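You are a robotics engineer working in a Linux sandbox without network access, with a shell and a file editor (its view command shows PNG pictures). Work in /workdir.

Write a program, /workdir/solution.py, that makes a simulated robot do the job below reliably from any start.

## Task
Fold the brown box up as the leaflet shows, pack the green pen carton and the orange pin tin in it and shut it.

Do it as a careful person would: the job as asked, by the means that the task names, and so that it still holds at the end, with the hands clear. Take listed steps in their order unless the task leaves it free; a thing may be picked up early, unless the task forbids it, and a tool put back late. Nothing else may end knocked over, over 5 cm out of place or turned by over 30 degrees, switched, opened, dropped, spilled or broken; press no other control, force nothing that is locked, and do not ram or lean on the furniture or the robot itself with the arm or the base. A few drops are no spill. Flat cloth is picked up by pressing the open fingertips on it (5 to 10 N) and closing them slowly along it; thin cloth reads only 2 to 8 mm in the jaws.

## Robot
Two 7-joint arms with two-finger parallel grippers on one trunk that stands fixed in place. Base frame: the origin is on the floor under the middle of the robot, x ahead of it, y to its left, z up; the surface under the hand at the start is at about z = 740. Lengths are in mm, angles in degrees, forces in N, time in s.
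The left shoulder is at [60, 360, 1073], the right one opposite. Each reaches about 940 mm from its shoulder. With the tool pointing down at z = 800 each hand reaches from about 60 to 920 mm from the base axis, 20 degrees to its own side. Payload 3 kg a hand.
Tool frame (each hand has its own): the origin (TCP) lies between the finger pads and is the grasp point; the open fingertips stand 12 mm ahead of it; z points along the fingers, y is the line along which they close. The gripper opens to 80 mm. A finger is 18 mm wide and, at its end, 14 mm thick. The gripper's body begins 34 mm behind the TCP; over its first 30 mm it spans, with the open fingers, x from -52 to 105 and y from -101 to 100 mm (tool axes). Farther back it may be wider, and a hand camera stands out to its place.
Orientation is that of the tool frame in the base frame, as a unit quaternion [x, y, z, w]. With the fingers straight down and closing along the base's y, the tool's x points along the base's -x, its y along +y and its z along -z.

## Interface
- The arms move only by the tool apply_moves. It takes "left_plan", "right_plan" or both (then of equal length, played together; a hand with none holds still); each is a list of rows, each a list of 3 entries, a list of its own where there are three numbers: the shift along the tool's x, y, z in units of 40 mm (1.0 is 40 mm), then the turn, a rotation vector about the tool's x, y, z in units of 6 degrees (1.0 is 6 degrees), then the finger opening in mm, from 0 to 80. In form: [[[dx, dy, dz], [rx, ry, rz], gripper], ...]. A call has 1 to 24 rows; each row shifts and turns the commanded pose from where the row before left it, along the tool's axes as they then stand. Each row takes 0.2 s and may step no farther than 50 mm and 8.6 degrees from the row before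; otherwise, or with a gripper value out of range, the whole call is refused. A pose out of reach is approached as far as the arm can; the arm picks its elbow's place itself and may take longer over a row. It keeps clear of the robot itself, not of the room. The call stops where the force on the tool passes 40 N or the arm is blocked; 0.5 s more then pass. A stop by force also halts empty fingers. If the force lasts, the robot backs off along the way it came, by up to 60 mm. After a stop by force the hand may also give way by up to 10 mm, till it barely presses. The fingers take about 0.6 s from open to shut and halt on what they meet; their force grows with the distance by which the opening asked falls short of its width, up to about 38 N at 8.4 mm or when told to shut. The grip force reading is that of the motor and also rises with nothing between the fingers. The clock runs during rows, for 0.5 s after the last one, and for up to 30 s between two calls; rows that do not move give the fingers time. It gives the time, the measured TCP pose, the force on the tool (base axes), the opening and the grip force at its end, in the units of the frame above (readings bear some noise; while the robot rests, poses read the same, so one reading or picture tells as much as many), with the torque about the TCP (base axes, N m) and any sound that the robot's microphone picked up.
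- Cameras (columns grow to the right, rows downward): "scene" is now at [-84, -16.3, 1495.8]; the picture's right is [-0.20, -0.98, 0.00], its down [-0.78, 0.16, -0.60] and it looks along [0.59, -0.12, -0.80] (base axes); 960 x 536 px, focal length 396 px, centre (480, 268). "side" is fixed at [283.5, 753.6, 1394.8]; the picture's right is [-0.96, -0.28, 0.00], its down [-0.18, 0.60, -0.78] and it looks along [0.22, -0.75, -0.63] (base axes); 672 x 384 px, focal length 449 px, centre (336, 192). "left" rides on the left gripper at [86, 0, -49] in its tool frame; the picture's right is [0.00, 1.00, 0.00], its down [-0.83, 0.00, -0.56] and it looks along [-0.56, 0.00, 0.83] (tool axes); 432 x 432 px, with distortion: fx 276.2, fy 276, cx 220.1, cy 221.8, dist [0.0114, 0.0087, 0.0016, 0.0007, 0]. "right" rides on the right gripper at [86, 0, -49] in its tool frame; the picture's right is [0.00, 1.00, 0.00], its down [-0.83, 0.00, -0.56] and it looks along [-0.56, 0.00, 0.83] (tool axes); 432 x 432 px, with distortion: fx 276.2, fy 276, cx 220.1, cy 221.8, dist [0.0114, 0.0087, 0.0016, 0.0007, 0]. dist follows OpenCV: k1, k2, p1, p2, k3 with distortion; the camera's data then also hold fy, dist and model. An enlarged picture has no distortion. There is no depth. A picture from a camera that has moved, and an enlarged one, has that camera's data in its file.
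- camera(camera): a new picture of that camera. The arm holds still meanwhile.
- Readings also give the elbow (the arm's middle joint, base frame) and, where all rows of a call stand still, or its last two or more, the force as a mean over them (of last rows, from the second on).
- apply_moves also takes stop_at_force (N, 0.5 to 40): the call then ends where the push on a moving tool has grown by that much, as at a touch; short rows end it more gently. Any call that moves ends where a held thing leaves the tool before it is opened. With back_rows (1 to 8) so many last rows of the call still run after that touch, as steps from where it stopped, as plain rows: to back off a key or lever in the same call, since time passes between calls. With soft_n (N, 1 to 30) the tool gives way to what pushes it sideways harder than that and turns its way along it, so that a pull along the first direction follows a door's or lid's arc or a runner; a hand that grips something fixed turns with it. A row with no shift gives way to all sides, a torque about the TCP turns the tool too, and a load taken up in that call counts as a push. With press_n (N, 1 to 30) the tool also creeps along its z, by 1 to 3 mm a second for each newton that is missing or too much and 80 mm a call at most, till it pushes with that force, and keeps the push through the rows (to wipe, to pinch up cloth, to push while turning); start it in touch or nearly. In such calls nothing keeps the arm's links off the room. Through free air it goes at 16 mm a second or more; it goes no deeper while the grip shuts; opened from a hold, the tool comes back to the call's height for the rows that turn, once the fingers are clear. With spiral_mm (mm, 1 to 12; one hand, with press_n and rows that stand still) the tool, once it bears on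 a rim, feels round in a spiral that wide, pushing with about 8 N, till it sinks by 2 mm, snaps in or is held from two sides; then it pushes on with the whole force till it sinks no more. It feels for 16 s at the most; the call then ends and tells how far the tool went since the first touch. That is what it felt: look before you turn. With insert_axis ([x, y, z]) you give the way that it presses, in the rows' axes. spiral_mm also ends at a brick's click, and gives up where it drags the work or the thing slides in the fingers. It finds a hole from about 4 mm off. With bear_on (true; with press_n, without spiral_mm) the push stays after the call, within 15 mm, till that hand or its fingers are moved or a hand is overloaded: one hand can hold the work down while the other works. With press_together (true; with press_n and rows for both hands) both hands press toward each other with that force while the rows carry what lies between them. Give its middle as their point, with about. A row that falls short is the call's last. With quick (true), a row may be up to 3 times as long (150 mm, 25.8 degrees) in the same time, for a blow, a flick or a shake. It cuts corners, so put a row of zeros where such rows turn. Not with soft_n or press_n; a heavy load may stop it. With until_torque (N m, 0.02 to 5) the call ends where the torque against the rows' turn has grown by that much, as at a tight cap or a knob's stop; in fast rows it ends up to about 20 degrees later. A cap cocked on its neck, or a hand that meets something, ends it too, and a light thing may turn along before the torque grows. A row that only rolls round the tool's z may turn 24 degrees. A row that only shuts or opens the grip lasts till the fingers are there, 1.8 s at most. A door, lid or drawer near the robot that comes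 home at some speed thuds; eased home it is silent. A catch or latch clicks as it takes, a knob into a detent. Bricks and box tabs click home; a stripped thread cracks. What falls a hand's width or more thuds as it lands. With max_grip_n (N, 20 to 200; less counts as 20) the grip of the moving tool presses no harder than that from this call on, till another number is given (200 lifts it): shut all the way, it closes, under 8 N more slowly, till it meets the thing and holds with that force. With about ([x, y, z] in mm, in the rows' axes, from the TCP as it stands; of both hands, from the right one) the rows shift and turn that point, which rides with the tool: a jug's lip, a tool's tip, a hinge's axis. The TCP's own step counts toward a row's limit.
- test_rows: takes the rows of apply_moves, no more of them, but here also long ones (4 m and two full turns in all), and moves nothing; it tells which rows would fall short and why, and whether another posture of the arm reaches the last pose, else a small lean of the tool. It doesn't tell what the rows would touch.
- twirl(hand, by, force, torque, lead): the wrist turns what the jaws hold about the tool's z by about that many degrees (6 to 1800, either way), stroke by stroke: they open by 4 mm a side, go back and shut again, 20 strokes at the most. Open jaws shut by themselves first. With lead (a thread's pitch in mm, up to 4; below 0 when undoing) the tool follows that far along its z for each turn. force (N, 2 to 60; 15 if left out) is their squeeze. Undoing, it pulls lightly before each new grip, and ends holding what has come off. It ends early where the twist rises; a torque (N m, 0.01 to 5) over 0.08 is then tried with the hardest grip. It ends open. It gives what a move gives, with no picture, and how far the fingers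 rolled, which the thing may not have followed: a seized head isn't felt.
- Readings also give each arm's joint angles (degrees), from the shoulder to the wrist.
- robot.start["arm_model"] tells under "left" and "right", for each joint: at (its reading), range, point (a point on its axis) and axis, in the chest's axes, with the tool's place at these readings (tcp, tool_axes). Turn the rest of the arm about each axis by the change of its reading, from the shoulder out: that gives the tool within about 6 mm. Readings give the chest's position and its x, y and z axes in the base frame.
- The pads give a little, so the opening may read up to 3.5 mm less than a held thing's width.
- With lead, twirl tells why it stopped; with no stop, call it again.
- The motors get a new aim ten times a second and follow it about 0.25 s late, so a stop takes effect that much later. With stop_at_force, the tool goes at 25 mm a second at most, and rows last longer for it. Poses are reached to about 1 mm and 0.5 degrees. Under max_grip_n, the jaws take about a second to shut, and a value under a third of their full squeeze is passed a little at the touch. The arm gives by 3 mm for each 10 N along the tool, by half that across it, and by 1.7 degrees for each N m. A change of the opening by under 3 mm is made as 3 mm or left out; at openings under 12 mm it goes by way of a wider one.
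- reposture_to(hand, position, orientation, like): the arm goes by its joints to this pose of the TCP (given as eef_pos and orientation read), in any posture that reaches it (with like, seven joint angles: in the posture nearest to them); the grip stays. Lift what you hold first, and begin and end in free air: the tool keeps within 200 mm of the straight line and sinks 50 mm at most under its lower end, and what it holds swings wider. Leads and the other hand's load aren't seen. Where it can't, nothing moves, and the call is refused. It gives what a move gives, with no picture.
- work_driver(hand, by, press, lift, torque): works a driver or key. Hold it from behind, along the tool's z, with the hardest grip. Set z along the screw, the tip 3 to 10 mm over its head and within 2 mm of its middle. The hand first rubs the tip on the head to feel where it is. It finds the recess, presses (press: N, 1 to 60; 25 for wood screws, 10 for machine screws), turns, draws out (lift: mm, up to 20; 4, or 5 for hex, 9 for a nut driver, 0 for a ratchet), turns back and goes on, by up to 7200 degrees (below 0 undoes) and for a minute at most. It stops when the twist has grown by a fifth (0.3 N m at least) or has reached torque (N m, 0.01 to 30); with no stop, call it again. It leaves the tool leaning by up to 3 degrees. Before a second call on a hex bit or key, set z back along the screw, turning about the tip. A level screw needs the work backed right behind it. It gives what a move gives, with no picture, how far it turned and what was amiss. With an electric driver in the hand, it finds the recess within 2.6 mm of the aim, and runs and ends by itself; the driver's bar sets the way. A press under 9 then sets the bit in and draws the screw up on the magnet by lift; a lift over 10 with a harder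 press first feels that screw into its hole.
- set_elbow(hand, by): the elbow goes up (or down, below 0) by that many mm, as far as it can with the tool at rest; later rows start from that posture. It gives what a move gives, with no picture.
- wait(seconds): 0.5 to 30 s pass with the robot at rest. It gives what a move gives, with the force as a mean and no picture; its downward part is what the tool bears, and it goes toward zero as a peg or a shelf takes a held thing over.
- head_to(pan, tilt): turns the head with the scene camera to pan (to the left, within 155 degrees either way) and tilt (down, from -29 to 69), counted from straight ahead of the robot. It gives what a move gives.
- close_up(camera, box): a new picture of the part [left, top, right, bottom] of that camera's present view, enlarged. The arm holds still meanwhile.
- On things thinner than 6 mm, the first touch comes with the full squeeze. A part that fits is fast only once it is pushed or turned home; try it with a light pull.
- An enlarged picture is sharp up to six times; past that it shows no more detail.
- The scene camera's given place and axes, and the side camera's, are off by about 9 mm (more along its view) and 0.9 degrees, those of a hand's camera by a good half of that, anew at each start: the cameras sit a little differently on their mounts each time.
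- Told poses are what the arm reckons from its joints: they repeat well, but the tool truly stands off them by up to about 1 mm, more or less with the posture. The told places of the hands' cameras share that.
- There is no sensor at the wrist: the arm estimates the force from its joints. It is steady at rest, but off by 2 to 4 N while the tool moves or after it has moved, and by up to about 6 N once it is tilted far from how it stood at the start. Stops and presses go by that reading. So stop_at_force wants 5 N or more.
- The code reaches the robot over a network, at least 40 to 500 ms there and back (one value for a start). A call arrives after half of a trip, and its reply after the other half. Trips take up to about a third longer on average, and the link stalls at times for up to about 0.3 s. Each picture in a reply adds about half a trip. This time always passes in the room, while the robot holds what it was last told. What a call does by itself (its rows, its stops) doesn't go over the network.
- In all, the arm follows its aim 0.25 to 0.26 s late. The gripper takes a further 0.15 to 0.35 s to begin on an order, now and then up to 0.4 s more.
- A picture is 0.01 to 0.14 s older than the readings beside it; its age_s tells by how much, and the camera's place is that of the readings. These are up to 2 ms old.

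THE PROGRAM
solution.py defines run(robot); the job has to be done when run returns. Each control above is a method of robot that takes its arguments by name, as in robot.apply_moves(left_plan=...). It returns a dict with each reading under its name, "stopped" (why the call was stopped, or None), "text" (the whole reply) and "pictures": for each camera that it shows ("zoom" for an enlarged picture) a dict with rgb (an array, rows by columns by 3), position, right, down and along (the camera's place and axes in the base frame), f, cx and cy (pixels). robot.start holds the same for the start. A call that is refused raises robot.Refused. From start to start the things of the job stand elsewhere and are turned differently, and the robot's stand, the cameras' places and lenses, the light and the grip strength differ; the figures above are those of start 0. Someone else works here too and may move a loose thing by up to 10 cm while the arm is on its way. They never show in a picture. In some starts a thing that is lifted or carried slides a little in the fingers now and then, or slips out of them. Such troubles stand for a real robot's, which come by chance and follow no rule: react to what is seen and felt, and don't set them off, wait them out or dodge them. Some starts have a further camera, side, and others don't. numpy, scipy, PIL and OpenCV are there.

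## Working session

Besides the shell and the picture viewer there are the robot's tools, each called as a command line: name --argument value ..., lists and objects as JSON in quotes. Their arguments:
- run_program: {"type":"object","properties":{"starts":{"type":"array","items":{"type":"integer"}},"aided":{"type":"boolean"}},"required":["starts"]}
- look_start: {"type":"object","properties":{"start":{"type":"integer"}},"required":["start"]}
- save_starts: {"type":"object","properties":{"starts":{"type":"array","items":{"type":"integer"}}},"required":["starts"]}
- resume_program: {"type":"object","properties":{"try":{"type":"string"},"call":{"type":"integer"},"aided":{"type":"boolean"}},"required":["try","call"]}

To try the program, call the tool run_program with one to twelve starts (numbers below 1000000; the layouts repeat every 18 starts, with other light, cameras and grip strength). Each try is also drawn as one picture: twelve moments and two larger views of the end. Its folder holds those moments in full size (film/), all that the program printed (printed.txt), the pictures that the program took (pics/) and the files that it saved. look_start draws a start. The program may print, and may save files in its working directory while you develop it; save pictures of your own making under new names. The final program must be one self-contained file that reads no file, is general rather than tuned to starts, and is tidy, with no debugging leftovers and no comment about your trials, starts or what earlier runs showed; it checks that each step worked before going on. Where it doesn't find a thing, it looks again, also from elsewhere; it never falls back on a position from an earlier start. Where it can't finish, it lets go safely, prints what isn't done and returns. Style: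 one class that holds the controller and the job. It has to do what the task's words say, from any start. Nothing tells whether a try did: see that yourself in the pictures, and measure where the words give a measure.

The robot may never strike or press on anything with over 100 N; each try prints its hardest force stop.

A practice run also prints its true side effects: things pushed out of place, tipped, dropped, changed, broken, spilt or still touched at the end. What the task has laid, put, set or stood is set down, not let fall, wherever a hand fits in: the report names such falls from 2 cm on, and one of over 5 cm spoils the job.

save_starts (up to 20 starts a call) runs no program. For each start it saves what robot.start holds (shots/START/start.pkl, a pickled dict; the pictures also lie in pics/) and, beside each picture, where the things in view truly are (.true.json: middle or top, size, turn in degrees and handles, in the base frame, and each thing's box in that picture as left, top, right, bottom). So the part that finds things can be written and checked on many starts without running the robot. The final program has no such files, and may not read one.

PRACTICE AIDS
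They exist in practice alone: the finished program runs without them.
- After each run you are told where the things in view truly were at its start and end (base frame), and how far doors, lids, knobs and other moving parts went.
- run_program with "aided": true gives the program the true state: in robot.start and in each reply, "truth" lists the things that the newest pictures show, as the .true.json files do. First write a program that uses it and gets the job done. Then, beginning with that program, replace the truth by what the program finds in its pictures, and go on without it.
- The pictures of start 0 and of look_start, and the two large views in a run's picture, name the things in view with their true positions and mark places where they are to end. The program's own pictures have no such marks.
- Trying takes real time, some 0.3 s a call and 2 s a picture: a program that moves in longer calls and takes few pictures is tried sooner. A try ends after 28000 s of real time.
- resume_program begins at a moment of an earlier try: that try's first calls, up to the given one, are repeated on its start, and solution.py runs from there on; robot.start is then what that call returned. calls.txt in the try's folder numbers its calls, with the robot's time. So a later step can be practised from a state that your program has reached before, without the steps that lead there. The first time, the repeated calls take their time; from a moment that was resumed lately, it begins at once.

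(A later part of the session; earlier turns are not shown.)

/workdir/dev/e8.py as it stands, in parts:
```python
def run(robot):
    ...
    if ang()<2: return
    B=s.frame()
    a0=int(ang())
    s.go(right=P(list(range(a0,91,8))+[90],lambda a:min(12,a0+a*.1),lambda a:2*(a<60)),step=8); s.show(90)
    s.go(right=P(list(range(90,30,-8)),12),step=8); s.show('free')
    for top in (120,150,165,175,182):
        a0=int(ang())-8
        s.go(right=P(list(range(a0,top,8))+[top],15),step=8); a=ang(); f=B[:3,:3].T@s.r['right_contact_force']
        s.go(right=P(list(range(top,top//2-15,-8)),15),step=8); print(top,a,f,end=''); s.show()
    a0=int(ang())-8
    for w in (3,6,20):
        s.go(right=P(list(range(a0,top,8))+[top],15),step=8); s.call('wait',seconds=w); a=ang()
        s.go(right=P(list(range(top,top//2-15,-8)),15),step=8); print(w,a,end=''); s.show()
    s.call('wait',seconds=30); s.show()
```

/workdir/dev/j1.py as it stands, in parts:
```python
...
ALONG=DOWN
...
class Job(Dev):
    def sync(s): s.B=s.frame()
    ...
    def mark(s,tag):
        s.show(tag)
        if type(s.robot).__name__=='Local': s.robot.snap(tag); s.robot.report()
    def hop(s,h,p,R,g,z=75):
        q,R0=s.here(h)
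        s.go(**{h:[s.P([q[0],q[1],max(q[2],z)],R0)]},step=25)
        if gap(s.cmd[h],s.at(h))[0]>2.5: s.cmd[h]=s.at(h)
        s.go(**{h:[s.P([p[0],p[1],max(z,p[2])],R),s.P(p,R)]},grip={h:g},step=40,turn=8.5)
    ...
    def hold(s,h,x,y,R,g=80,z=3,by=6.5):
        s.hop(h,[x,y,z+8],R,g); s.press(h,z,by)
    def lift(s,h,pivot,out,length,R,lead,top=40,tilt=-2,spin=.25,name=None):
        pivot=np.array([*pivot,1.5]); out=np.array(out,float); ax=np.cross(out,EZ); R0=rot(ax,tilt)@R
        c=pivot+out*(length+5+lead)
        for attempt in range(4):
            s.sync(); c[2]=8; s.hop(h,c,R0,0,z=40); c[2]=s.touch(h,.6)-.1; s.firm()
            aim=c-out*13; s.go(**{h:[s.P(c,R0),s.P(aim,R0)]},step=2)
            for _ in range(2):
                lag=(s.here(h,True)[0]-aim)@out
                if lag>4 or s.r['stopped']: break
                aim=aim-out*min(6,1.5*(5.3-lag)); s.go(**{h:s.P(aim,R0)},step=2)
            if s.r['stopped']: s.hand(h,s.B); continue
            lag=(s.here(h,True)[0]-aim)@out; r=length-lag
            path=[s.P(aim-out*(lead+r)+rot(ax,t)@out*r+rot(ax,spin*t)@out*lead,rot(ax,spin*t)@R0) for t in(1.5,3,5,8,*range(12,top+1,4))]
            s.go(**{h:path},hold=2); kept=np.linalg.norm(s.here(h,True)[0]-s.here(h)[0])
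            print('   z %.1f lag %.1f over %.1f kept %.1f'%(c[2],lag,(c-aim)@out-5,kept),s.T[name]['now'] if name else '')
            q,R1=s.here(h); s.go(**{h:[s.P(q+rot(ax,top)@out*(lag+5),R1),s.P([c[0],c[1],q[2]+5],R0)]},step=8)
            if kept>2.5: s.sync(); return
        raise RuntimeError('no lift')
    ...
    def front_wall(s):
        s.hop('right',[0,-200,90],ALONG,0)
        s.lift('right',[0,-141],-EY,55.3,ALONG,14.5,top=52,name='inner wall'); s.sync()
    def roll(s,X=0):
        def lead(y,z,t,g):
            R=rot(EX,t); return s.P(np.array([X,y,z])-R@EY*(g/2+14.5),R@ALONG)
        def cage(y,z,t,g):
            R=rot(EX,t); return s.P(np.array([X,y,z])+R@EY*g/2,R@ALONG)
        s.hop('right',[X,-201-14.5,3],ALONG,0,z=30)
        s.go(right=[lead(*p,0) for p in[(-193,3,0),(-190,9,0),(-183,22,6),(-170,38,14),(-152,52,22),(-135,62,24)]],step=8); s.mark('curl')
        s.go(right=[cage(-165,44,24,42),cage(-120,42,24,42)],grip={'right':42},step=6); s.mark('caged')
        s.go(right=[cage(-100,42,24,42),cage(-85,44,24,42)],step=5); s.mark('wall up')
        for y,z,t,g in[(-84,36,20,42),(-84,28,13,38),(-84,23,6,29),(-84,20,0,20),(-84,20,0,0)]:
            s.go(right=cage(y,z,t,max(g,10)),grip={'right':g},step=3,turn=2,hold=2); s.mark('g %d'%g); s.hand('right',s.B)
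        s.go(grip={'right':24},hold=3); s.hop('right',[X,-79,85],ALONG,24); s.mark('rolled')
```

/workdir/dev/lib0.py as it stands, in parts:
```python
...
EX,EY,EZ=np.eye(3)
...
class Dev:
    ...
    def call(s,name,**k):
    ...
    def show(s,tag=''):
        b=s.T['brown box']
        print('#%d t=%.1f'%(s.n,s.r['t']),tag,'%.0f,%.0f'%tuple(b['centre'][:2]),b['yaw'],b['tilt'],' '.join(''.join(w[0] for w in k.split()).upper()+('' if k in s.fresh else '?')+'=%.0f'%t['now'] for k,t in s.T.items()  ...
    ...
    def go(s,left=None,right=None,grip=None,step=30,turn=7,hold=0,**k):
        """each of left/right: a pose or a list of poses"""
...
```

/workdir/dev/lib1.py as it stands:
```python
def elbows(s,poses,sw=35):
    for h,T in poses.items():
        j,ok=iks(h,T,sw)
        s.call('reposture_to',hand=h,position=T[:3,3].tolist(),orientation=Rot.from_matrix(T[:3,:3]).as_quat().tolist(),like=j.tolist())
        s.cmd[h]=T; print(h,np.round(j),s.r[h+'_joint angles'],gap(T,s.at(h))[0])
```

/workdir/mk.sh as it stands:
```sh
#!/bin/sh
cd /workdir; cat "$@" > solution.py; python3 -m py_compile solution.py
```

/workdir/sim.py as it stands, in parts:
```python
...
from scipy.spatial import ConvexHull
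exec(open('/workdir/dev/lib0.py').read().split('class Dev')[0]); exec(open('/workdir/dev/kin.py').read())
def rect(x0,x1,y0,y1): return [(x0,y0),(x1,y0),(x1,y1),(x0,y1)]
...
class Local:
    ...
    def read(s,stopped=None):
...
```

resume_program --try "030_start9" --call 46 --aided true

```text
start 9: the program ran to its end; ended at 205 s after 50 calls; force stops 0; side effects: none; picture: runs/033_start9/film.png
truly, at the start (base frame, mm): brown box middle [372.0, 118.0, 741.0], turned 0.0 degrees; green pen carton middle [333.0, -199.0, 749.0], turned -70.0 degrees; brown box inside top [372.0, 120.0, 743.0], turned 0.0 degrees; orange pin tin middle [494.0, -201.0, 749.0], turned 127.0 degrees; brown box right back ear middle [491.0, 226.0, 741.0], turned to 0.0 degrees (shut 90.0, open 0.0); brown box right lid wing middle [480.0, 335.0, 741.0], turned to 0.0 degrees (shut 90.0, open 0.0); brown box right side middle [491.0, 119.0, 741.0], turned to 0.0 degrees (shut 90.0, open 0.0); brown box back wall middle [372.0, 228.0, 741.0], turned to -0.0 degrees (shut 90.0, open 0.0); brown box lid middle [371.0, 332.0, 741.0], turned to 0.0 degrees (shut 90.0, open 0.0); brown box inner wall middle [372.0, -52.0, 741.0], turned to -0.0 degrees (shut 90.0, open 0.0); brown box right front ear middle [491.0, 11.0, 741.0], turned to -0.0 degrees (shut 90.0, open 0.0); brown box wall top middle [372.0, -22.0, 741.0], turned to -0.0 degrees (shut 90.0, open 0.0); brown box front wall middle [372.0, 9.0, 741.0], turned to -0.0 degrees (shut 90.0, open 0.0); brown box lid flap middle [371.0, 431.0, 741.0], turned to 0.0 degrees (shut 90.0, open 0.0); box leaflet middle [820.0, 38.0, 873.0], turned -81.0 degrees; brown box left back ear middle [253.0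, 226.0, 741.0], turned to 0.0 degrees (shut 90.0, open 0.0)
truly, at the end (base frame, mm): brown box middle [375.0, 116.0, 741.0], turned 0.0 degrees; green pen carton middle [333.0, -199.0, 749.0], turned -70.0 degrees; brown box inside top [375.0, 118.0, 743.0], turned 0.0 degrees; orange pin tin middle [494.0, -201.0, 749.0], turned 127.0 degrees; brown box inner wall middle [375.0, 21.0, 805.0], turned to 71.6 degrees (shut 90.0, open 0.0); brown box wall top middle [375.0, -1.0, 788.0], turned to 25.1 degrees (shut 90.0, open 0.0); brown box left front ear middle [310.0, 37.0, 772.0], turned to 88.7 degrees (shut 90.0, open 0.0); brown box front wall middle [375.0, 17.0, 763.0], turned to 51.5 degrees (shut 90.0, open 0.0); brown box left side middle [280.0, 116.0, 769.0], turned to 84.1 degrees (shut 90.0, open 0.0); brown box lid middle [374.0, 329.0, 741.0], turned to -0.0 degrees (shut 90.0, open 0.0); brown box lid flap middle [374.0, 429.0, 742.0], turned to 0.0 degrees (shut 90.0, open 0.0); brown box right side middle [470.0, 116.0, 769.0], turned to 82.0 degrees (shut 90.0, open 0.0); brown box right lid wing middle [482.0, 333.0, 742.0], turned to 0.2 degrees (shut 90.0, open 0.0); brown box left lid wing middle [266.0, 332.0, 742.0], turned to 0.2 degrees (shut 90.0, open 0.0); brown box back wall middle [374.0, 225.0, 741.0], turned to 0.0 degrees (shut 90.0, open 0.0); brown box right back ear middle [470.0, 224.0, 769.0], turned to -0.6 degrees (shut 90.0, open 0.0)
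truly, parts that move: brown box right back ear turns from 90 (shut) to 0 (open) degrees: 0 at the start, -0.7 to 0 on the way, -0.6 at the end; brown box right lid wing turns from 90 (shut) to 0 (open) degrees: 0 at the start, 0 to 0.2 on the way, 0.2 at the end; brown box right side turns from 90 (shut) to 0 (open) degrees: 0 at the start, 0 to 88 on the way, 82 at the end; brown box back wall turns from 90 (shut) to 0 (open) degrees: -0 at the start, -0 to 1 on the way, 0 at the end; brown box lid turns from 90 (shut) to 0 (open) degrees: 0 at the start, 0 to 0 on the way, -0 at the end; brown box inner wall turns from 90 (shut) to 0 (open) degrees: -0 at the start, -0 to 123 on the way, 71.6 at the end; brown box right front ear turns from 90 (shut) to 0 (open) degrees: -0 at the start, -0.7 to 154.8 on the way, 86.3 at the end; brown box wall top turns from 90 (shut) to 0 (open) degrees: -0 at the start, -0.3 to 53.3 on the way, 25.1 at the end
#7 t=115.7 ear half 373,116 0.0 0 LBE=-8 LS=87 RS?=82 LFE=94
#8 t=119.9 ear round 373,116 0.0 0 LBE=-8 LS=77 RS?=82 LFE=119
#11 t=127.7 ear over 373,116 0.0 0 LBE=-8 LS=91 RS?=82 LFE=153
#14 t=133.5 ear 375,116 0.0 0 LBE=-8 LS=84 RS?=82 LFE=90
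#17 t=139.4 ear half 375,116 0.0 0 LBE=-8 RFE=92 LS?=84 RS=86 LFE=91
#18 t=144.3 ear round 375,116 0.0 0 LBE=-8 RFE=118 LS?=84 RS=74 LFE=90
#21 t=152.1 ear over 375,116 0.0 0 LBE=-8 RFE=155 LS?=84 RS=88 LFE=90
#24 t=155.9 ear 375,116 0.0 0 LBE=-8 RFE=86 LS?=84 RS=82 LFE=90
   z 0.1 lag 4.9 over 8.0 kept 3.5 39.2
#35 t=178.3 curl 375,117 0.0 1 LBE=-8 RFE=86 LS?=84 RS?=82 WT=14 FW=14 IW=70 LFE=90
#36 t=180.9 caged 375,117 0.0 0 LBE=-8 RFE=100 LS=84 RS?=82 WT=11 FW=62 IW=100 LFE=90
#37 t=183.2 wall up 375,117 0.0 0 LBE=-8 RFE=89 LS=84 RS=82 WT=8 FW=89 IW=88 LFE=90
#38 t=185.2 g 42 375,117 0.0 0 LBE=-8 RFE=91 LS=84 RS=82 WT=10 FW=90 IW=102 LFE=90
     right at [  0.5 -68.2  54.7] cmd [  0.  -68.5  54.7] ang 0.2 F [-0.8 -0.6  3.9] open 42.0 0.2 
#39 t=187.1 g 38 375,117 0.0 0 LBE=-8 RFE=90 LS=84 RS=83 WT=13 FW=90 IW=112 LFE=90
     right at [  0.5 -67.5  47.2] cmd [  0.  -68.3  44.3] ang 0.7 F [-1.3  1.   7.7] open 38.8 2.1 
#40 t=189.8 g 29 375,117 0.0 0 LBE=-8 RFE=90 LS=85 RS=85 WT=24 FW=90 IW=117 LFE=90
     right at [  0.7 -68.9  41.2] cmd [  0.  -70.9  36.7] ang 0.5 F [-0.2  3.1 10.7] open 31.5 11.0 
#41 t=192.3 g 20 375,117 0.0 0 LBE=-8 RFE=90 LS=86 RS=86 WT=38 FW=90 IW=120 LFE=90
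     right at [  0.9 -72.8  35.4] cmd [  0.  -74.   32.3] ang 0.4 F [-0.3 -1.1  8.8] open 21.8 8.5 
#42 t=194.3 g 0 375,116 0.0 0 LBE=-8 RFE=90 LS=87 RS=87 WT=53 FW=90 IW=123 LFE=90
     right at [  0.7 -78.8  32. ] cmd [  0.  -79.   32.3] ang 0.5 F [-1.9  1.7  1. ] open 10.5 14.3 
#45 t=198.8 rolled 375,116 0.0 0 LBE=-8 RFE=86 LS?=88 RS=82 WT=25 FW=52 IW=72 LFE=89
#50 t=205.0  375,116 0.0 0 LBE?=-8 RFE=86 LS=84 RS=82 WT=25 FW=52 IW=72 LFE=89
```

```bash
cd /workdir && python3 - <<'E'
t=open('dev/j1.py').read()
t=t.replace("(-84,20,0,20),(-84,20,0,0)]:","(-84,22,0,20),(-84,22,0,11),(-84,15,0,11),(-84,11,0,11),(-84,8,0,11),(-84,8,0,0)]:")
open('dev/j1.py','w').write(t)
t=open('dev/lib0.py').read()
print(open('runs/033_start9/calls.txt').read().split('\n')[76:83])
E
cat > dev/r5.py <<'E'
def run(robot):
    s=Job(robot); s.sync(); s.roll()
    s.hop('left',[0,250,150],ALONG,80); s.hop('right',[-30,-70,130],ALONG,80); s.call('camera',camera='right'); s.show()
E
./mk.sh dev/lib0.py dev/kin.py dev/lib1.py dev/j1.py dev/r5.py
```

```text
['77 171.0 s apply_moves', '78 172.9 s apply_moves', '79 173.8 s apply_moves', '80 175.0 s apply_moves', '81 178.3 s apply_moves', '82 180.9 s apply_moves', '83 183.2 s apply_moves']
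```

resume_program --try "033_start9" --call 78 --aided true

```text
start 9: the program ran to its end; ended at 212 s after 22 calls; force stops 0; side effects: none; picture: runs/034_start9/film.png
truly, at the start (base frame, mm): brown box middle [372.0, 118.0, 741.0], turned 0.0 degrees; green pen carton middle [333.0, -199.0, 749.0], turned -70.0 degrees; brown box inside top [372.0, 120.0, 743.0], turned 0.0 degrees; orange pin tin middle [494.0, -201.0, 749.0], turned 127.0 degrees; brown box right back ear middle [491.0, 226.0, 741.0], turned to 0.0 degrees (shut 90.0, open 0.0); brown box right lid wing middle [480.0, 335.0, 741.0], turned to 0.0 degrees (shut 90.0, open 0.0); brown box right side middle [491.0, 119.0, 741.0], turned to 0.0 degrees (shut 90.0, open 0.0); brown box back wall middle [372.0, 228.0, 741.0], turned to -0.0 degrees (shut 90.0, open 0.0); brown box lid middle [371.0, 332.0, 741.0], turned to 0.0 degrees (shut 90.0, open 0.0); brown box inner wall middle [372.0, -52.0, 741.0], turned to -0.0 degrees (shut 90.0, open 0.0); brown box right front ear middle [491.0, 11.0, 741.0], turned to -0.0 degrees (shut 90.0, open 0.0); brown box wall top middle [372.0, -22.0, 741.0], turned to -0.0 degrees (shut 90.0, open 0.0); brown box front wall middle [372.0, 9.0, 741.0], turned to -0.0 degrees (shut 90.0, open 0.0); brown box lid flap middle [371.0, 431.0, 741.0], turned to 0.0 degrees (shut 90.0, open 0.0); box leaflet middle [820.0, 38.0, 873.0], turned -81.0 degrees; brown box left back ear middle [253.0, 226.0, 741.0], turned to 0.0 degrees (shut 90.0, open 0.0)
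truly, at the end (base frame, mm): brown box middle [375.0, 116.0, 741.0], turned 0.0 degrees; green pen carton middle [333.0, -199.0, 749.0], turned -70.0 degrees; brown box inside top [375.0, 117.0, 743.0], turned 0.0 degrees; orange pin tin middle [494.0, -201.0, 749.0], turned 127.0 degrees; brown box inner wall middle [375.0, 24.0, 803.0], turned to 71.5 degrees (shut 90.0, open 0.0); brown box wall top middle [375.0, 0.0, 788.0], turned to 31.6 degrees (shut 90.0, open 0.0); brown box left front ear middle [310.0, 37.0, 772.0], turned to 88.7 degrees (shut 90.0, open 0.0); brown box front wall middle [375.0, 17.0, 763.0], turned to 51.9 degrees (shut 90.0, open 0.0); brown box left side middle [280.0, 115.0, 769.0], turned to 84.1 degrees (shut 90.0, open 0.0); brown box lid middle [374.0, 329.0, 741.0], turned to -0.0 degrees (shut 90.0, open 0.0); brown box lid flap middle [374.0, 428.0, 742.0], turned to 0.0 degrees (shut 90.0, open 0.0); brown box right side middle [470.0, 116.0, 769.0], turned to 82.0 degrees (shut 90.0, open 0.0); brown box right lid wing middle [482.0, 333.0, 742.0], turned to 0.1 degrees (shut 90.0, open 0.0); brown box left lid wing middle [266.0, 332.0, 742.0], turned to 0.2 degrees (shut 90.0, open 0.0); brown box back wall middle [374.0, 225.0, 741.0], turned to 0.0 degrees (shut 90.0, open 0.0); brown box right back ear middle [470.0, 224.0, 769.0], turned to -0.5 degrees (shut 90.0, open 0.0)
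truly, parts that move: brown box right back ear turns from 90 (shut) to 0 (open) degrees: 0 at the start, -0.7 to 0 on the way, -0.5 at the end; brown box right lid wing turns from 90 (shut) to 0 (open) degrees: 0 at the start, 0 to 0.1 on the way, 0.1 at the end; brown box right side turns from 90 (shut) to 0 (open) degrees: 0 at the start, 0 to 88 on the way, 82 at the end; brown box back wall turns from 90 (shut) to 0 (open) degrees: -0 at the start, -0 to 0.9 on the way, 0 at the end; brown box lid turns from 90 (shut) to 0 (open) degrees: 0 at the start, 0 to 0 on the way, -0 at the end; brown box inner wall turns from 90 (shut) to 0 (open) degrees: -0 at the start, -0 to 123.2 on the way, 71.5 at the end; brown box right front ear turns from 90 (shut) to 0 (open) degrees: -0 at the start, -0.7 to 154.8 on the way, 86.3 at the end; brown box wall top turns from 90 (shut) to 0 (open) degrees: -0 at the start, -0.3 to 58.8 on the way, 31.6 at the end
#3 t=178.3 curl 375,117 0.0 1 IW=70 WT=13 LBE=-8 FW=13 RFE=86 LFE=90
#4 t=180.9 caged 375,117 0.0 0 IW=102 WT=11 LBE=-8 FW=60 RFE=102 LFE=92 LS=84
#5 t=183.2 wall up 375,117 0.0 0 IW=92 WT=8 LBE=-8 FW=86 RFE=89 LFE=90 LS=84 RS=82
#6 t=185.2 g 42 375,117 0.0 0 IW=103 WT=9 LBE=-8 FW=90 RFE=90 LFE=90 LS=84 RS=82
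     right at [  0.2 -69.7  54.7] cmd [  0.  -68.5  54.7] ang 0.3 F [-0.4 -0.2  3.4] open 42.0 0.3 
#7 t=187.1 g 38 375,117 0.0 0 IW=113 WT=13 LBE=-8 FW=90 RFE=90 LFE=90 LS=84 RS=83
     right at [  0.1 -67.8  46.6] cmd [  0.  -68.3  44.3] ang 0.5 F [-0.9  1.7  7.1] open 38.8 1.6 
#8 t=189.5 g 29 375,117 0.0 0 IW=116 WT=25 LBE=-8 FW=90 RFE=90 LFE=90 LS=85 RS=85
     right at [  0.3 -69.6  40.9] cmd [  0.  -70.9  36.7] ang 0.2 F [-3.5  3.9 12.6] open 31.2 9.7 
#9 t=192.2 g 20 375,117 0.0 0 IW=121 WT=39 LBE=-8 FW=90 RFE=90 LFE=90 LS=87 RS=87
     right at [  0.6 -73.6  35.8] cmd [  0.  -74.   34.3] ang 0.3 F [-1.   1.3  5.2] open 21.0 6.9 
#10 t=193.7 g 11 375,116 0.0 0 IW=123 WT=47 LBE=-8 FW=90 RFE=90 LFE=90 LS=87 RS=87
     right at [ -0.2 -77.9  33.4] cmd [  0.  -78.5  34.3] ang 0.3 F [-0.5  3.9  0.5] open 14.0 9.7 
#11 t=195.5 g 11 375,116 0.0 0 IW=121 WT=53 LBE=-8 FW=90 RFE=90 LFE=90 LS=88 RS=88
     right at [  0.2 -79.   29.7] cmd [  0.  -78.5  27.3] ang 0.2 F [-1.7 -3.1  8.4] open 12.0 5.8 
#12 t=197.0 g 11 375,116 0.0 0 IW=120 WT=55 LBE=-8 FW=90 RFE=90 LFE=90 LS=88 RS=88
     right at [  0.6 -78.9  27.4] cmd [  0.  -78.5  23.3] ang 0.2 F [-0.4 -4.  13.8] open 12.0 4.6 
#13 t=198.4 g 11 375,116 0.0 0 IW=120 WT=56 LBE=-8 FW=90 RFE=90 LFE=90 LS=88 RS=88
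     right at [  0.7 -78.8  27.2] cmd [  0.  -78.5  20.3] ang 0.3 F [-1.5 -5.5 19.1] open 12.0 5.1 
#14 t=199.9 g 0 375,116 0.0 0 IW=121 WT=59 LBE=-8 FW=90 RFE=90 LFE=90 LS=88 RS=88
     right at [  0.7 -80.1  26.8] cmd [  0.  -79.   20.3] ang 0.5 F [-4.8 -7.2 18.5] open 9.0 24.6 
#17 t=206.0 rolled 375,115 0.0 0 IW=72 WT=32 LBE=-8 FW=52 RFE=86 LFE=89 LS=84 RS?=88
#22 t=211.4  375,116 0.0 0 IW=72 WT=32 LBE?=-8 FW=52 RFE=86 LFE=89 LS=84 RS=82
```

```bash
cd /workdir && python3 - <<'E'
t=open('dev/j1.py').read()
t=t.replace("top=40,tilt=-2,spin=.25,name=None","top=40,tilt=-2,spin=.25,name=None,want=5.3")
t=t.replace("aim=c-out*13;","aim=c-out*(5+1.5*want);").replace("if lag>4 or","if lag>want*.8 or").replace("1.5*(5.3-lag)","1.5*(want-lag)")
t=t.replace("s.T[name]['now'] if name else '')","end=''); s.show()").replace("if kept>2.5:","if kept>want*.45:")
t=t.replace("s.lift('right',[0,-141],-EY,55.3,ALONG,14.5,top=52,name='inner wall')","s.lift('right',[0,-81.5],-EY,114.8,ALONG,14.5,top=28,want=3.2)")
a=t.index("        s.hop('right',[X,-201-14.5,3]"); b=t.index("        for y,z,t,g in[(-84,36")
t=t[:a]+'''        s.hop('right',[X,-201-14.5,3],ALONG,0,z=30)
        polar=lambda r,a,t:lead(-81.5-r*np.cos(np.radians(a)),1.5+r*np.sin(np.radians(a)),t,0)
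        for w in[[(114,1,0),(110,8,0),(104,18,6),(96,30,14)],[(88,45,20),(82,60,22)],[(80,75,22),(80,88,22)]]:
            s.go(right=[polar(*p) for p in w],step=8); s.mark('up')
        s.call('wait',seconds=4)
        s.go(right=lead(-76,88,24,42),grip={'right':42},step=3); s.mark('open')
        for p in[(-58,86,24),(-52,70,24)]: s.go(right=lead(*p,42),step=8); s.mark('over')
        s.go(right=[cage(-100,42,24,42),cage(-85,44,24,42)],step=5); s.mark('wall up')
'''+t[b:]
t=t.replace("(-84,22,0,11),(-84,15,0,11),(-84,11,0,11),(-84,8,0,11),(-84,8,0,0)]:","(-84,22,0,11),(-84,22,0,0)]:")
open('dev/j1.py','w').write(t)
print(open('runs/033_start9/calls.txt').read().split('\n')[67:72])
E
cat > dev/r5.py <<'E'
def run(robot):
    s=Job(robot); s.sync(); s.hop('left',[0,148,30],ALONG,80,z=30); s.hold('left',0,148,ALONG); s.front_wall(); s.roll()
    s.hop('left',[0,250,150],ALONG,80); s.hop('right',[-30,-70,130],ALONG,80); s.call('camera',camera='right'); s.show()
E
./mk.sh dev/lib0.py dev/kin.py dev/lib1.py dev/j1.py dev/r5.py
```

```text
['68 153.3 s apply_moves', '69 154.4 s apply_moves', '70 155.9 s apply_moves', '71 156.8 s apply_moves', '72 160.0 s apply_moves']
```

resume_program --try "033_start9" --call 70 --aided true

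```text
start 9: the program ran to its end; ended at 221 s after 38 calls; force stops 0; side effects: none; picture: runs/035_start9/film.png
truly, at the start (base frame, mm): brown box middle [372.0, 118.0, 741.0], turned 0.0 degrees; green pen carton middle [333.0, -199.0, 749.0], turned -70.0 degrees; brown box inside top [372.0, 120.0, 743.0], turned 0.0 degrees; orange pin tin middle [494.0, -201.0, 749.0], turned 127.0 degrees; brown box right back ear middle [491.0, 226.0, 741.0], turned to 0.0 degrees (shut 90.0, open 0.0); brown box right lid wing middle [480.0, 335.0, 741.0], turned to 0.0 degrees (shut 90.0, open 0.0); brown box right side middle [491.0, 119.0, 741.0], turned to 0.0 degrees (shut 90.0, open 0.0); brown box back wall middle [372.0, 228.0, 741.0], turned to -0.0 degrees (shut 90.0, open 0.0); brown box lid middle [371.0, 332.0, 741.0], turned to 0.0 degrees (shut 90.0, open 0.0); brown box inner wall middle [372.0, -52.0, 741.0], turned to -0.0 degrees (shut 90.0, open 0.0); brown box right front ear middle [491.0, 11.0, 741.0], turned to -0.0 degrees (shut 90.0, open 0.0); brown box wall top middle [372.0, -22.0, 741.0], turned to -0.0 degrees (shut 90.0, open 0.0); brown box front wall middle [372.0, 9.0, 741.0], turned to -0.0 degrees (shut 90.0, open 0.0); brown box lid flap middle [371.0, 431.0, 741.0], turned to 0.0 degrees (shut 90.0, open 0.0); box leaflet middle [820.0, 38.0, 873.0], turned -81.0 degrees; brown box left back ear middle [253.0, 226.0, 741.0], turned to 0.0 degrees (shut 90.0, open 0.0)
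truly, at the end (base frame, mm): brown box middle [374.0, 116.0, 742.0], turned 0.0 degrees; green pen carton middle [333.0, -199.0, 749.0], turned -70.0 degrees; brown box inside top [374.0, 118.0, 743.0], turned 0.0 degrees; orange pin tin middle [494.0, -201.0, 749.0], turned 127.0 degrees; brown box left front ear middle [309.0, 38.0, 772.0], turned to 89.6 degrees (shut 90.0, open 0.0); brown box right front ear middle [441.0, 36.0, 773.0], turned to 86.2 degrees (shut 90.0, open 0.0); brown box left side middle [280.0, 116.0, 769.0], turned to 83.9 degrees (shut 90.0, open 0.0); brown box front wall middle [375.0, 7.0, 742.0], turned to 0.6 degrees (shut 90.0, open 0.0); brown box wall top middle [375.0, -24.0, 742.0], turned to 0.9 degrees (shut 90.0, open 0.0); brown box lid middle [374.0, 329.0, 741.0], turned to 0.0 degrees (shut 90.0, open 0.0); brown box lid flap middle [374.0, 429.0, 742.0], turned to 0.0 degrees (shut 90.0, open 0.0); brown box inner wall middle [375.0, -54.0, 743.0], turned to 1.0 degrees (shut 90.0, open 0.0); brown box right side middle [470.0, 116.0, 769.0], turned to 81.8 degrees (shut 90.0, open 0.0); brown box left lid wing middle [266.0, 333.0, 742.0], turned to 0.2 degrees (shut 90.0, open 0.0); brown box right lid wing middle [482.0, 333.0, 742.0], turned to 0.2 degrees (shut 90.0, open 0.0); brown box back wall middle [374.0, 225.0, 742.0], turned to -0.0 degrees (shut 90.0, open 0.0)
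truly, parts that move: brown box right back ear turns from 90 (shut) to 0 (open) degrees: 0 at the start, -0.7 to 0 on the way, -0.6 at the end; brown box right lid wing turns from 90 (shut) to 0 (open) degrees: 0 at the start, 0 to 0.2 on the way, 0.2 at the end; brown box right side turns from 90 (shut) to 0 (open) degrees: 0 at the start, 0 to 88 on the way, 81.8 at the end; brown box back wall turns from 90 (shut) to 0 (open) degrees: -0 at the start, -0 to 0.5 on the way, -0 at the end; brown box lid turns from 90 (shut) to 0 (open) degrees: 0 at the start, 0 to 0 on the way, 0 at the end; brown box inner wall turns from 90 (shut) to 0 (open) degrees: -0 at the start, -0.6 to 12 on the way, 1 at the end; brown box right front ear turns from 90 (shut) to 0 (open) degrees: -0 at the start, -0.7 to 154.8 on the way, 86.2 at the end; brown box wall top turns from 90 (shut) to 0 (open) degrees: -0 at the start, -0.7 to 13 on the way, 0.9 at the end
   z 0.3 lag 2.9 over 4.8 kept 1.9#13 t=178.4  374,117 0.0 0 RFE=86 RS?=82 LBE=-8 FW=15 WT=13 LFE=90 IW=12
#17 t=185.2 up 375,117 0.0 0 RFE=86 RS?=82 LBE=-8 LFE=90
#18 t=187.2 up 375,117 0.0 0 RFE=86 RS?=82 LBE=-8 LFE=90
#19 t=189.1 up 375,116 0.0 0 RFE=86 RS?=82 LBE=-8 LFE=90 LS=84
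#21 t=195.4 open 375,116 0.0 0 RFE=86 RS?=82 LBE=-8 LFE=90 LS=84
#22 t=196.8 over 375,116 0.0 0 RFE=86 RS?=82 LBE=-8 LFE=90 LS=84
#23 t=198.1 over 375,116 0.0 0 RFE=86 RS?=82 LBE=-8 LFE=90 LS=84
#24 t=200.1 wall up 375,116 0.0 0 RFE=86 RS=82 LBE=-8 LFE=90 LS=84
#25 t=202.0 g 42 375,116 0.0 0 RFE=86 RS=82 LBE=-8 LFE=90 LS=84
     right at [ -0.6 -67.6  54.1] cmd [  0.  -68.5  54.7] ang 0.3 F [0.2 1.2 2.1] open 42.5 0.1 
#26 t=204.0 g 38 375,116 0.0 0 RFE=86 RS=82 LBE=-8 LFE=90 LS=84
     right at [ -0.2 -67.1  43.9] cmd [  0.  -68.3  44.3] ang 0.4 F [-1.4  2.1 -0.4] open 38.5 0.0 
#27 t=205.9 g 29 375,116 0.0 0 RFE=86 RS=82 LBE=-8 LFE=90 LS=84
     right at [  0.2 -70.3  36. ] cmd [  0.  -70.9  36.7] ang 0.2 F [-0.1 -0.7  0.1] open 29.5 0.0 
#28 t=207.6 g 20 375,116 0.0 0 RFE=86 RS=82 LBE=-8 LFE=90 LS=84
     right at [  0.1 -73.   33.6] cmd [  0.  -74.   34.3] ang 0.4 F [-0.5  0.9  0.4] open 20.5 0.0 
#29 t=209.2 g 11 375,116 0.0 0 RFE=86 RS=82 LBE=-8 LFE=90 LS=84
     right at [ -0.2 -77.3  34.2] cmd [  0.  -78.5  34.3] ang 0.4 F [-0.2  0.3  0.2] open 11.5 0.1 
#30 t=210.9 g 0 375,116 0.0 0 RFE=86 RS=82 LBE=-8 LFE=90 LS=84
     right at [ -0.3 -77.4  34.3] cmd [  0.  -79.   34.3] ang 0.4 F [-0.2  0.5  0.2] open 0.0 18.0 
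#33 t=215.4 rolled 375,116 0.0 0 RFE=86 RS?=82 LBE=-8 LFE=90 LS=84
#38 t=220.9  374,116 0.0 0 RFE=86 RS=82 LBE?=-8 LFE=90 LS=84
```

```bash
cd /workdir; ls; ls dev runs | head -80; cat mk.sh; cat dev/lib0.py; cat dev/lib1.py
```

```text
__pycache__
dev
loc.py
m0.png
m1.png
m2.png
mk.sh
mont.py
pics
runs
shots
sim.py
solution.py
start0
t1.py
t2.py
t3.py
t4.py
t_geo.py
t_guard.py
t_list.py
t_post.py
t_rect.py
dev:
e1.py
e2.py
e3.py
e4.py
e5.py
e6.py
e7.py
e8.py
j1.py
j1_old.py
kin.py
lib0.py
lib1.py
r1.py
r2.py
r3.py
r4.py
r5.py

runs:
002_start6
003_start16
004_start16
005_start1
006_start1
007_start1
008_start1
009_start16
010_start16
011_start16
012_start16
013_start0
014_start3
015_start0
016_start0
017_start0
018_start0
019_start0
020_start0
021_start0
022_start5
023_start5
024_start5
025_start5
026_start1
026_start5
026_start9
027_start5
028_start9
029_start5
030_start9
031_start9
032_start9
033_start9
034_start9
035_start9
#!/bin/sh
cd /workdir; cat "$@" > solution.py; python3 -m py_compile solution.py
import numpy as np, time, pickle
from scipy.spatial.transform import Rotation as Rot
np.set_printoptions(precision=1, suppress=True, linewidth=200)
def rot(axis, deg):
    return Rot.from_rotvec(np.radians(deg)*np.asarray(axis,float)/np.linalg.norm(axis)).as_matrix()
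EX,EY,EZ=np.eye(3)
DOWN=np.diag([-1.,1,-1])
def pose(p,R):
    T=np.eye(4);T[:3,:3]=R;T[:3,3]=p;return T
def between(A,B,s):
    w=Rot.from_matrix(A[:3,:3].T@B[:3,:3]).as_rotvec()
    return pose(A[:3,3]*(1-s)+B[:3,3]*s, A[:3,:3]@Rot.from_rotvec(w*s).as_matrix())
def gap(A,B):
    return np.linalg.norm(A[:3,3]-B[:3,3]), np.degrees(Rot.from_matrix(A[:3,:3].T@B[:3,:3]).magnitude())
HANDS=('left','right')
class Dev:
    def __init__(s,robot):
        s.robot=robot; s.r=robot.start; s.T={}; s.n=0; s.stops=0
        s.cmd={h:s.at(h) for h in HANDS}; s.grip={h:float(np.clip(round(s.r[h+'_opening']),0,80)) for h in HANDS}
        s.note(s.r)
    def at(s,h): return pose(s.r[h+'_eef_pos'],Rot.from_quat(s.r[h+'_orientation']).as_matrix())
    def note(s,r):
        s.fresh=set()
        for t in r.get('truth',[]) or []:
            s.T[t['name'].replace('brown box ','')]=t; s.fresh.add(t['name'].replace('brown box ',''))
    def call(s,name,**k):
        r=getattr(s.robot,name)(**k); s.n+=1
        if 'left_eef_pos' in r: s.r=r
        s.note(r)
        if name in('apply_moves','reposture_to','set_elbow'):
            x=[l for l in r['text'].split('\n') if l and not l.startswith(('t:','left_','right_','chest','head ','left joints','right joints','stopped in row','stops so far'))]
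            if x: print('  !#%d'%s.n,' | '.join(x)[:300])
            if r['stopped'] and not getattr(s,'quiet',0): print('  STOP#%d'%s.n,r['stopped'][:40],[np.round(r[h+'_contact_force']).tolist() for h in HANDS])
        return r
    def frame(s):
        b=s.T['brown box']; a=b['yaw']
        return pose([b['centre'][0],b['centre'][1],740],rot(EZ,a))
    def show(s,tag=''):
        b=s.T['brown box']
        print('#%d t=%.1f'%(s.n,s.r['t']),tag,'%.0f,%.0f'%tuple(b['centre'][:2]),b['yaw'],b['tilt'],' '.join(''.join(w[0] for w in k.split()).upper()+('' if k in s.fresh else '?')+'=%.0f'%t['now'] for k,t in s.T.items() if 'now' in t and abs(t['now'])>1))
    def hand(s,h,B=None):
        T=s.at(h); f=np.array(s.r[h+'_contact_force']); c=s.cmd[h]
        if B is not None: T=np.linalg.inv(B)@T; f=B[:3,:3].T@f; c=np.linalg.inv(B)@c
        print('    ',h,'at',T[:3,3],'cmd',c[:3,3],'ang %.1f'%gap(T,c)[1],'F',f,'open',s.r[h+'_opening'],s.r[h+'_gripper_force'],(s.r['stopped'] or '')[:60])
    def go(s,left=None,right=None,grip=None,step=30,turn=7,hold=0,**k):
        """each of left/right: a pose or a list of poses"""
        P={h:(p if isinstance(p,list) else [p]) for h,p in(('left',left),('right',right)) if p is not None}
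        if grip:
            s.grip.update(grip)
            for h in grip: P.setdefault(h,[s.cmd[h]])
        m=max(len(p) for p in P.values())
        cur={h:s.cmd[h] for h in P}; seq={h:[] for h in P}
        for i in range(m):
            tg={h:P[h][min(i,len(P[h])-1)] for h in P}
            n=max(max(int(np.ceil(max(d/step,a/turn)-1e-6)),1) for d,a in(gap(cur[h],tg[h]) for h in P))
            for h in P:
                seq[h]+=[between(cur[h],tg[h],(j+1)/n) for j in range(n)]; cur[h]=tg[h]
        for h in P: seq[h]+=[cur[h]]*hold
        N=len(seq[next(iter(P))])
        for i in range(0,N,24):
            plans={}
            for h in P:
                rows=[];c=s.cmd[h]
                for T in seq[h][i:i+24]:
                    D=np.linalg.inv(c)@T
                    rows.append([(D[:3,3]/40).tolist(),(Rot.from_matrix(D[:3,:3]).as_rotvec(degrees=True)/6).tolist(),float(s.grip[h])]); c=T
                plans[h+'_plan']=rows; s.cmd[h]=c
            r=s.call('apply_moves',**plans,**k)
            if r['stopped']:
                s.stops+=1
                for h in HANDS: s.cmd[h]=s.at(h)
                return r
        return r
    def zoom(s,cam,p,half=120):
        c=s.call('camera',camera=cam)['pictures'][cam] if cam in HANDS else s.robot.start['pictures'][cam]
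        d=np.asarray(p)-c['position'];z=d@c['along'];u=d@c['right']/z*c['f']+c['cx'];v=d@c['down']/z*c['f']+c['cy'];w=half/z*c['f']
        H,W=c['rgb'].shape[:2]
        return s.call('close_up',camera=cam,box=[int(max(0,u-w)),int(max(0,v-w*H/W)),int(min(W,u+w)),int(min(H,v+w*H/W))])
def sweep(pivot,out,up,length,R,tip,angles,depth,preload=0):
    """poses (box frame) in which tool point `tip` (an edge of the finger) folds a panel"""
    pivot,out,up=map(lambda v:np.asarray(v,float),(pivot,out,up)); res=[]
    for i,a in enumerate(angles):
        Ri=R(a) if callable(R) else R; d=depth(a) if callable(depth) else depth; pl=preload(a) if callable(preload) else preload
        t=np.radians(a); u=out*np.cos(t)+up*np.sin(t); n=-out*np.sin(t)+up*np.cos(t)
        corner=pivot+u*(length-pl)-1.5*n; z=Ri[:,2]
        p=corner+z*d if z@n<0 else corner-u*d
        res.append(pose(p-Ri@np.asarray(tip,float),Ri))
    return res
def elbows(s,poses,sw=35):
    for h,T in poses.items():
        j,ok=iks(h,T,sw)
        s.call('reposture_to',hand=h,position=T[:3,3].tolist(),orientation=Rot.from_matrix(T[:3,:3]).as_quat().tolist(),like=j.tolist())
        s.cmd[h]=T; print(h,np.round(j),s.r[h+'_joint angles'],gap(T,s.at(h))[0])
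```

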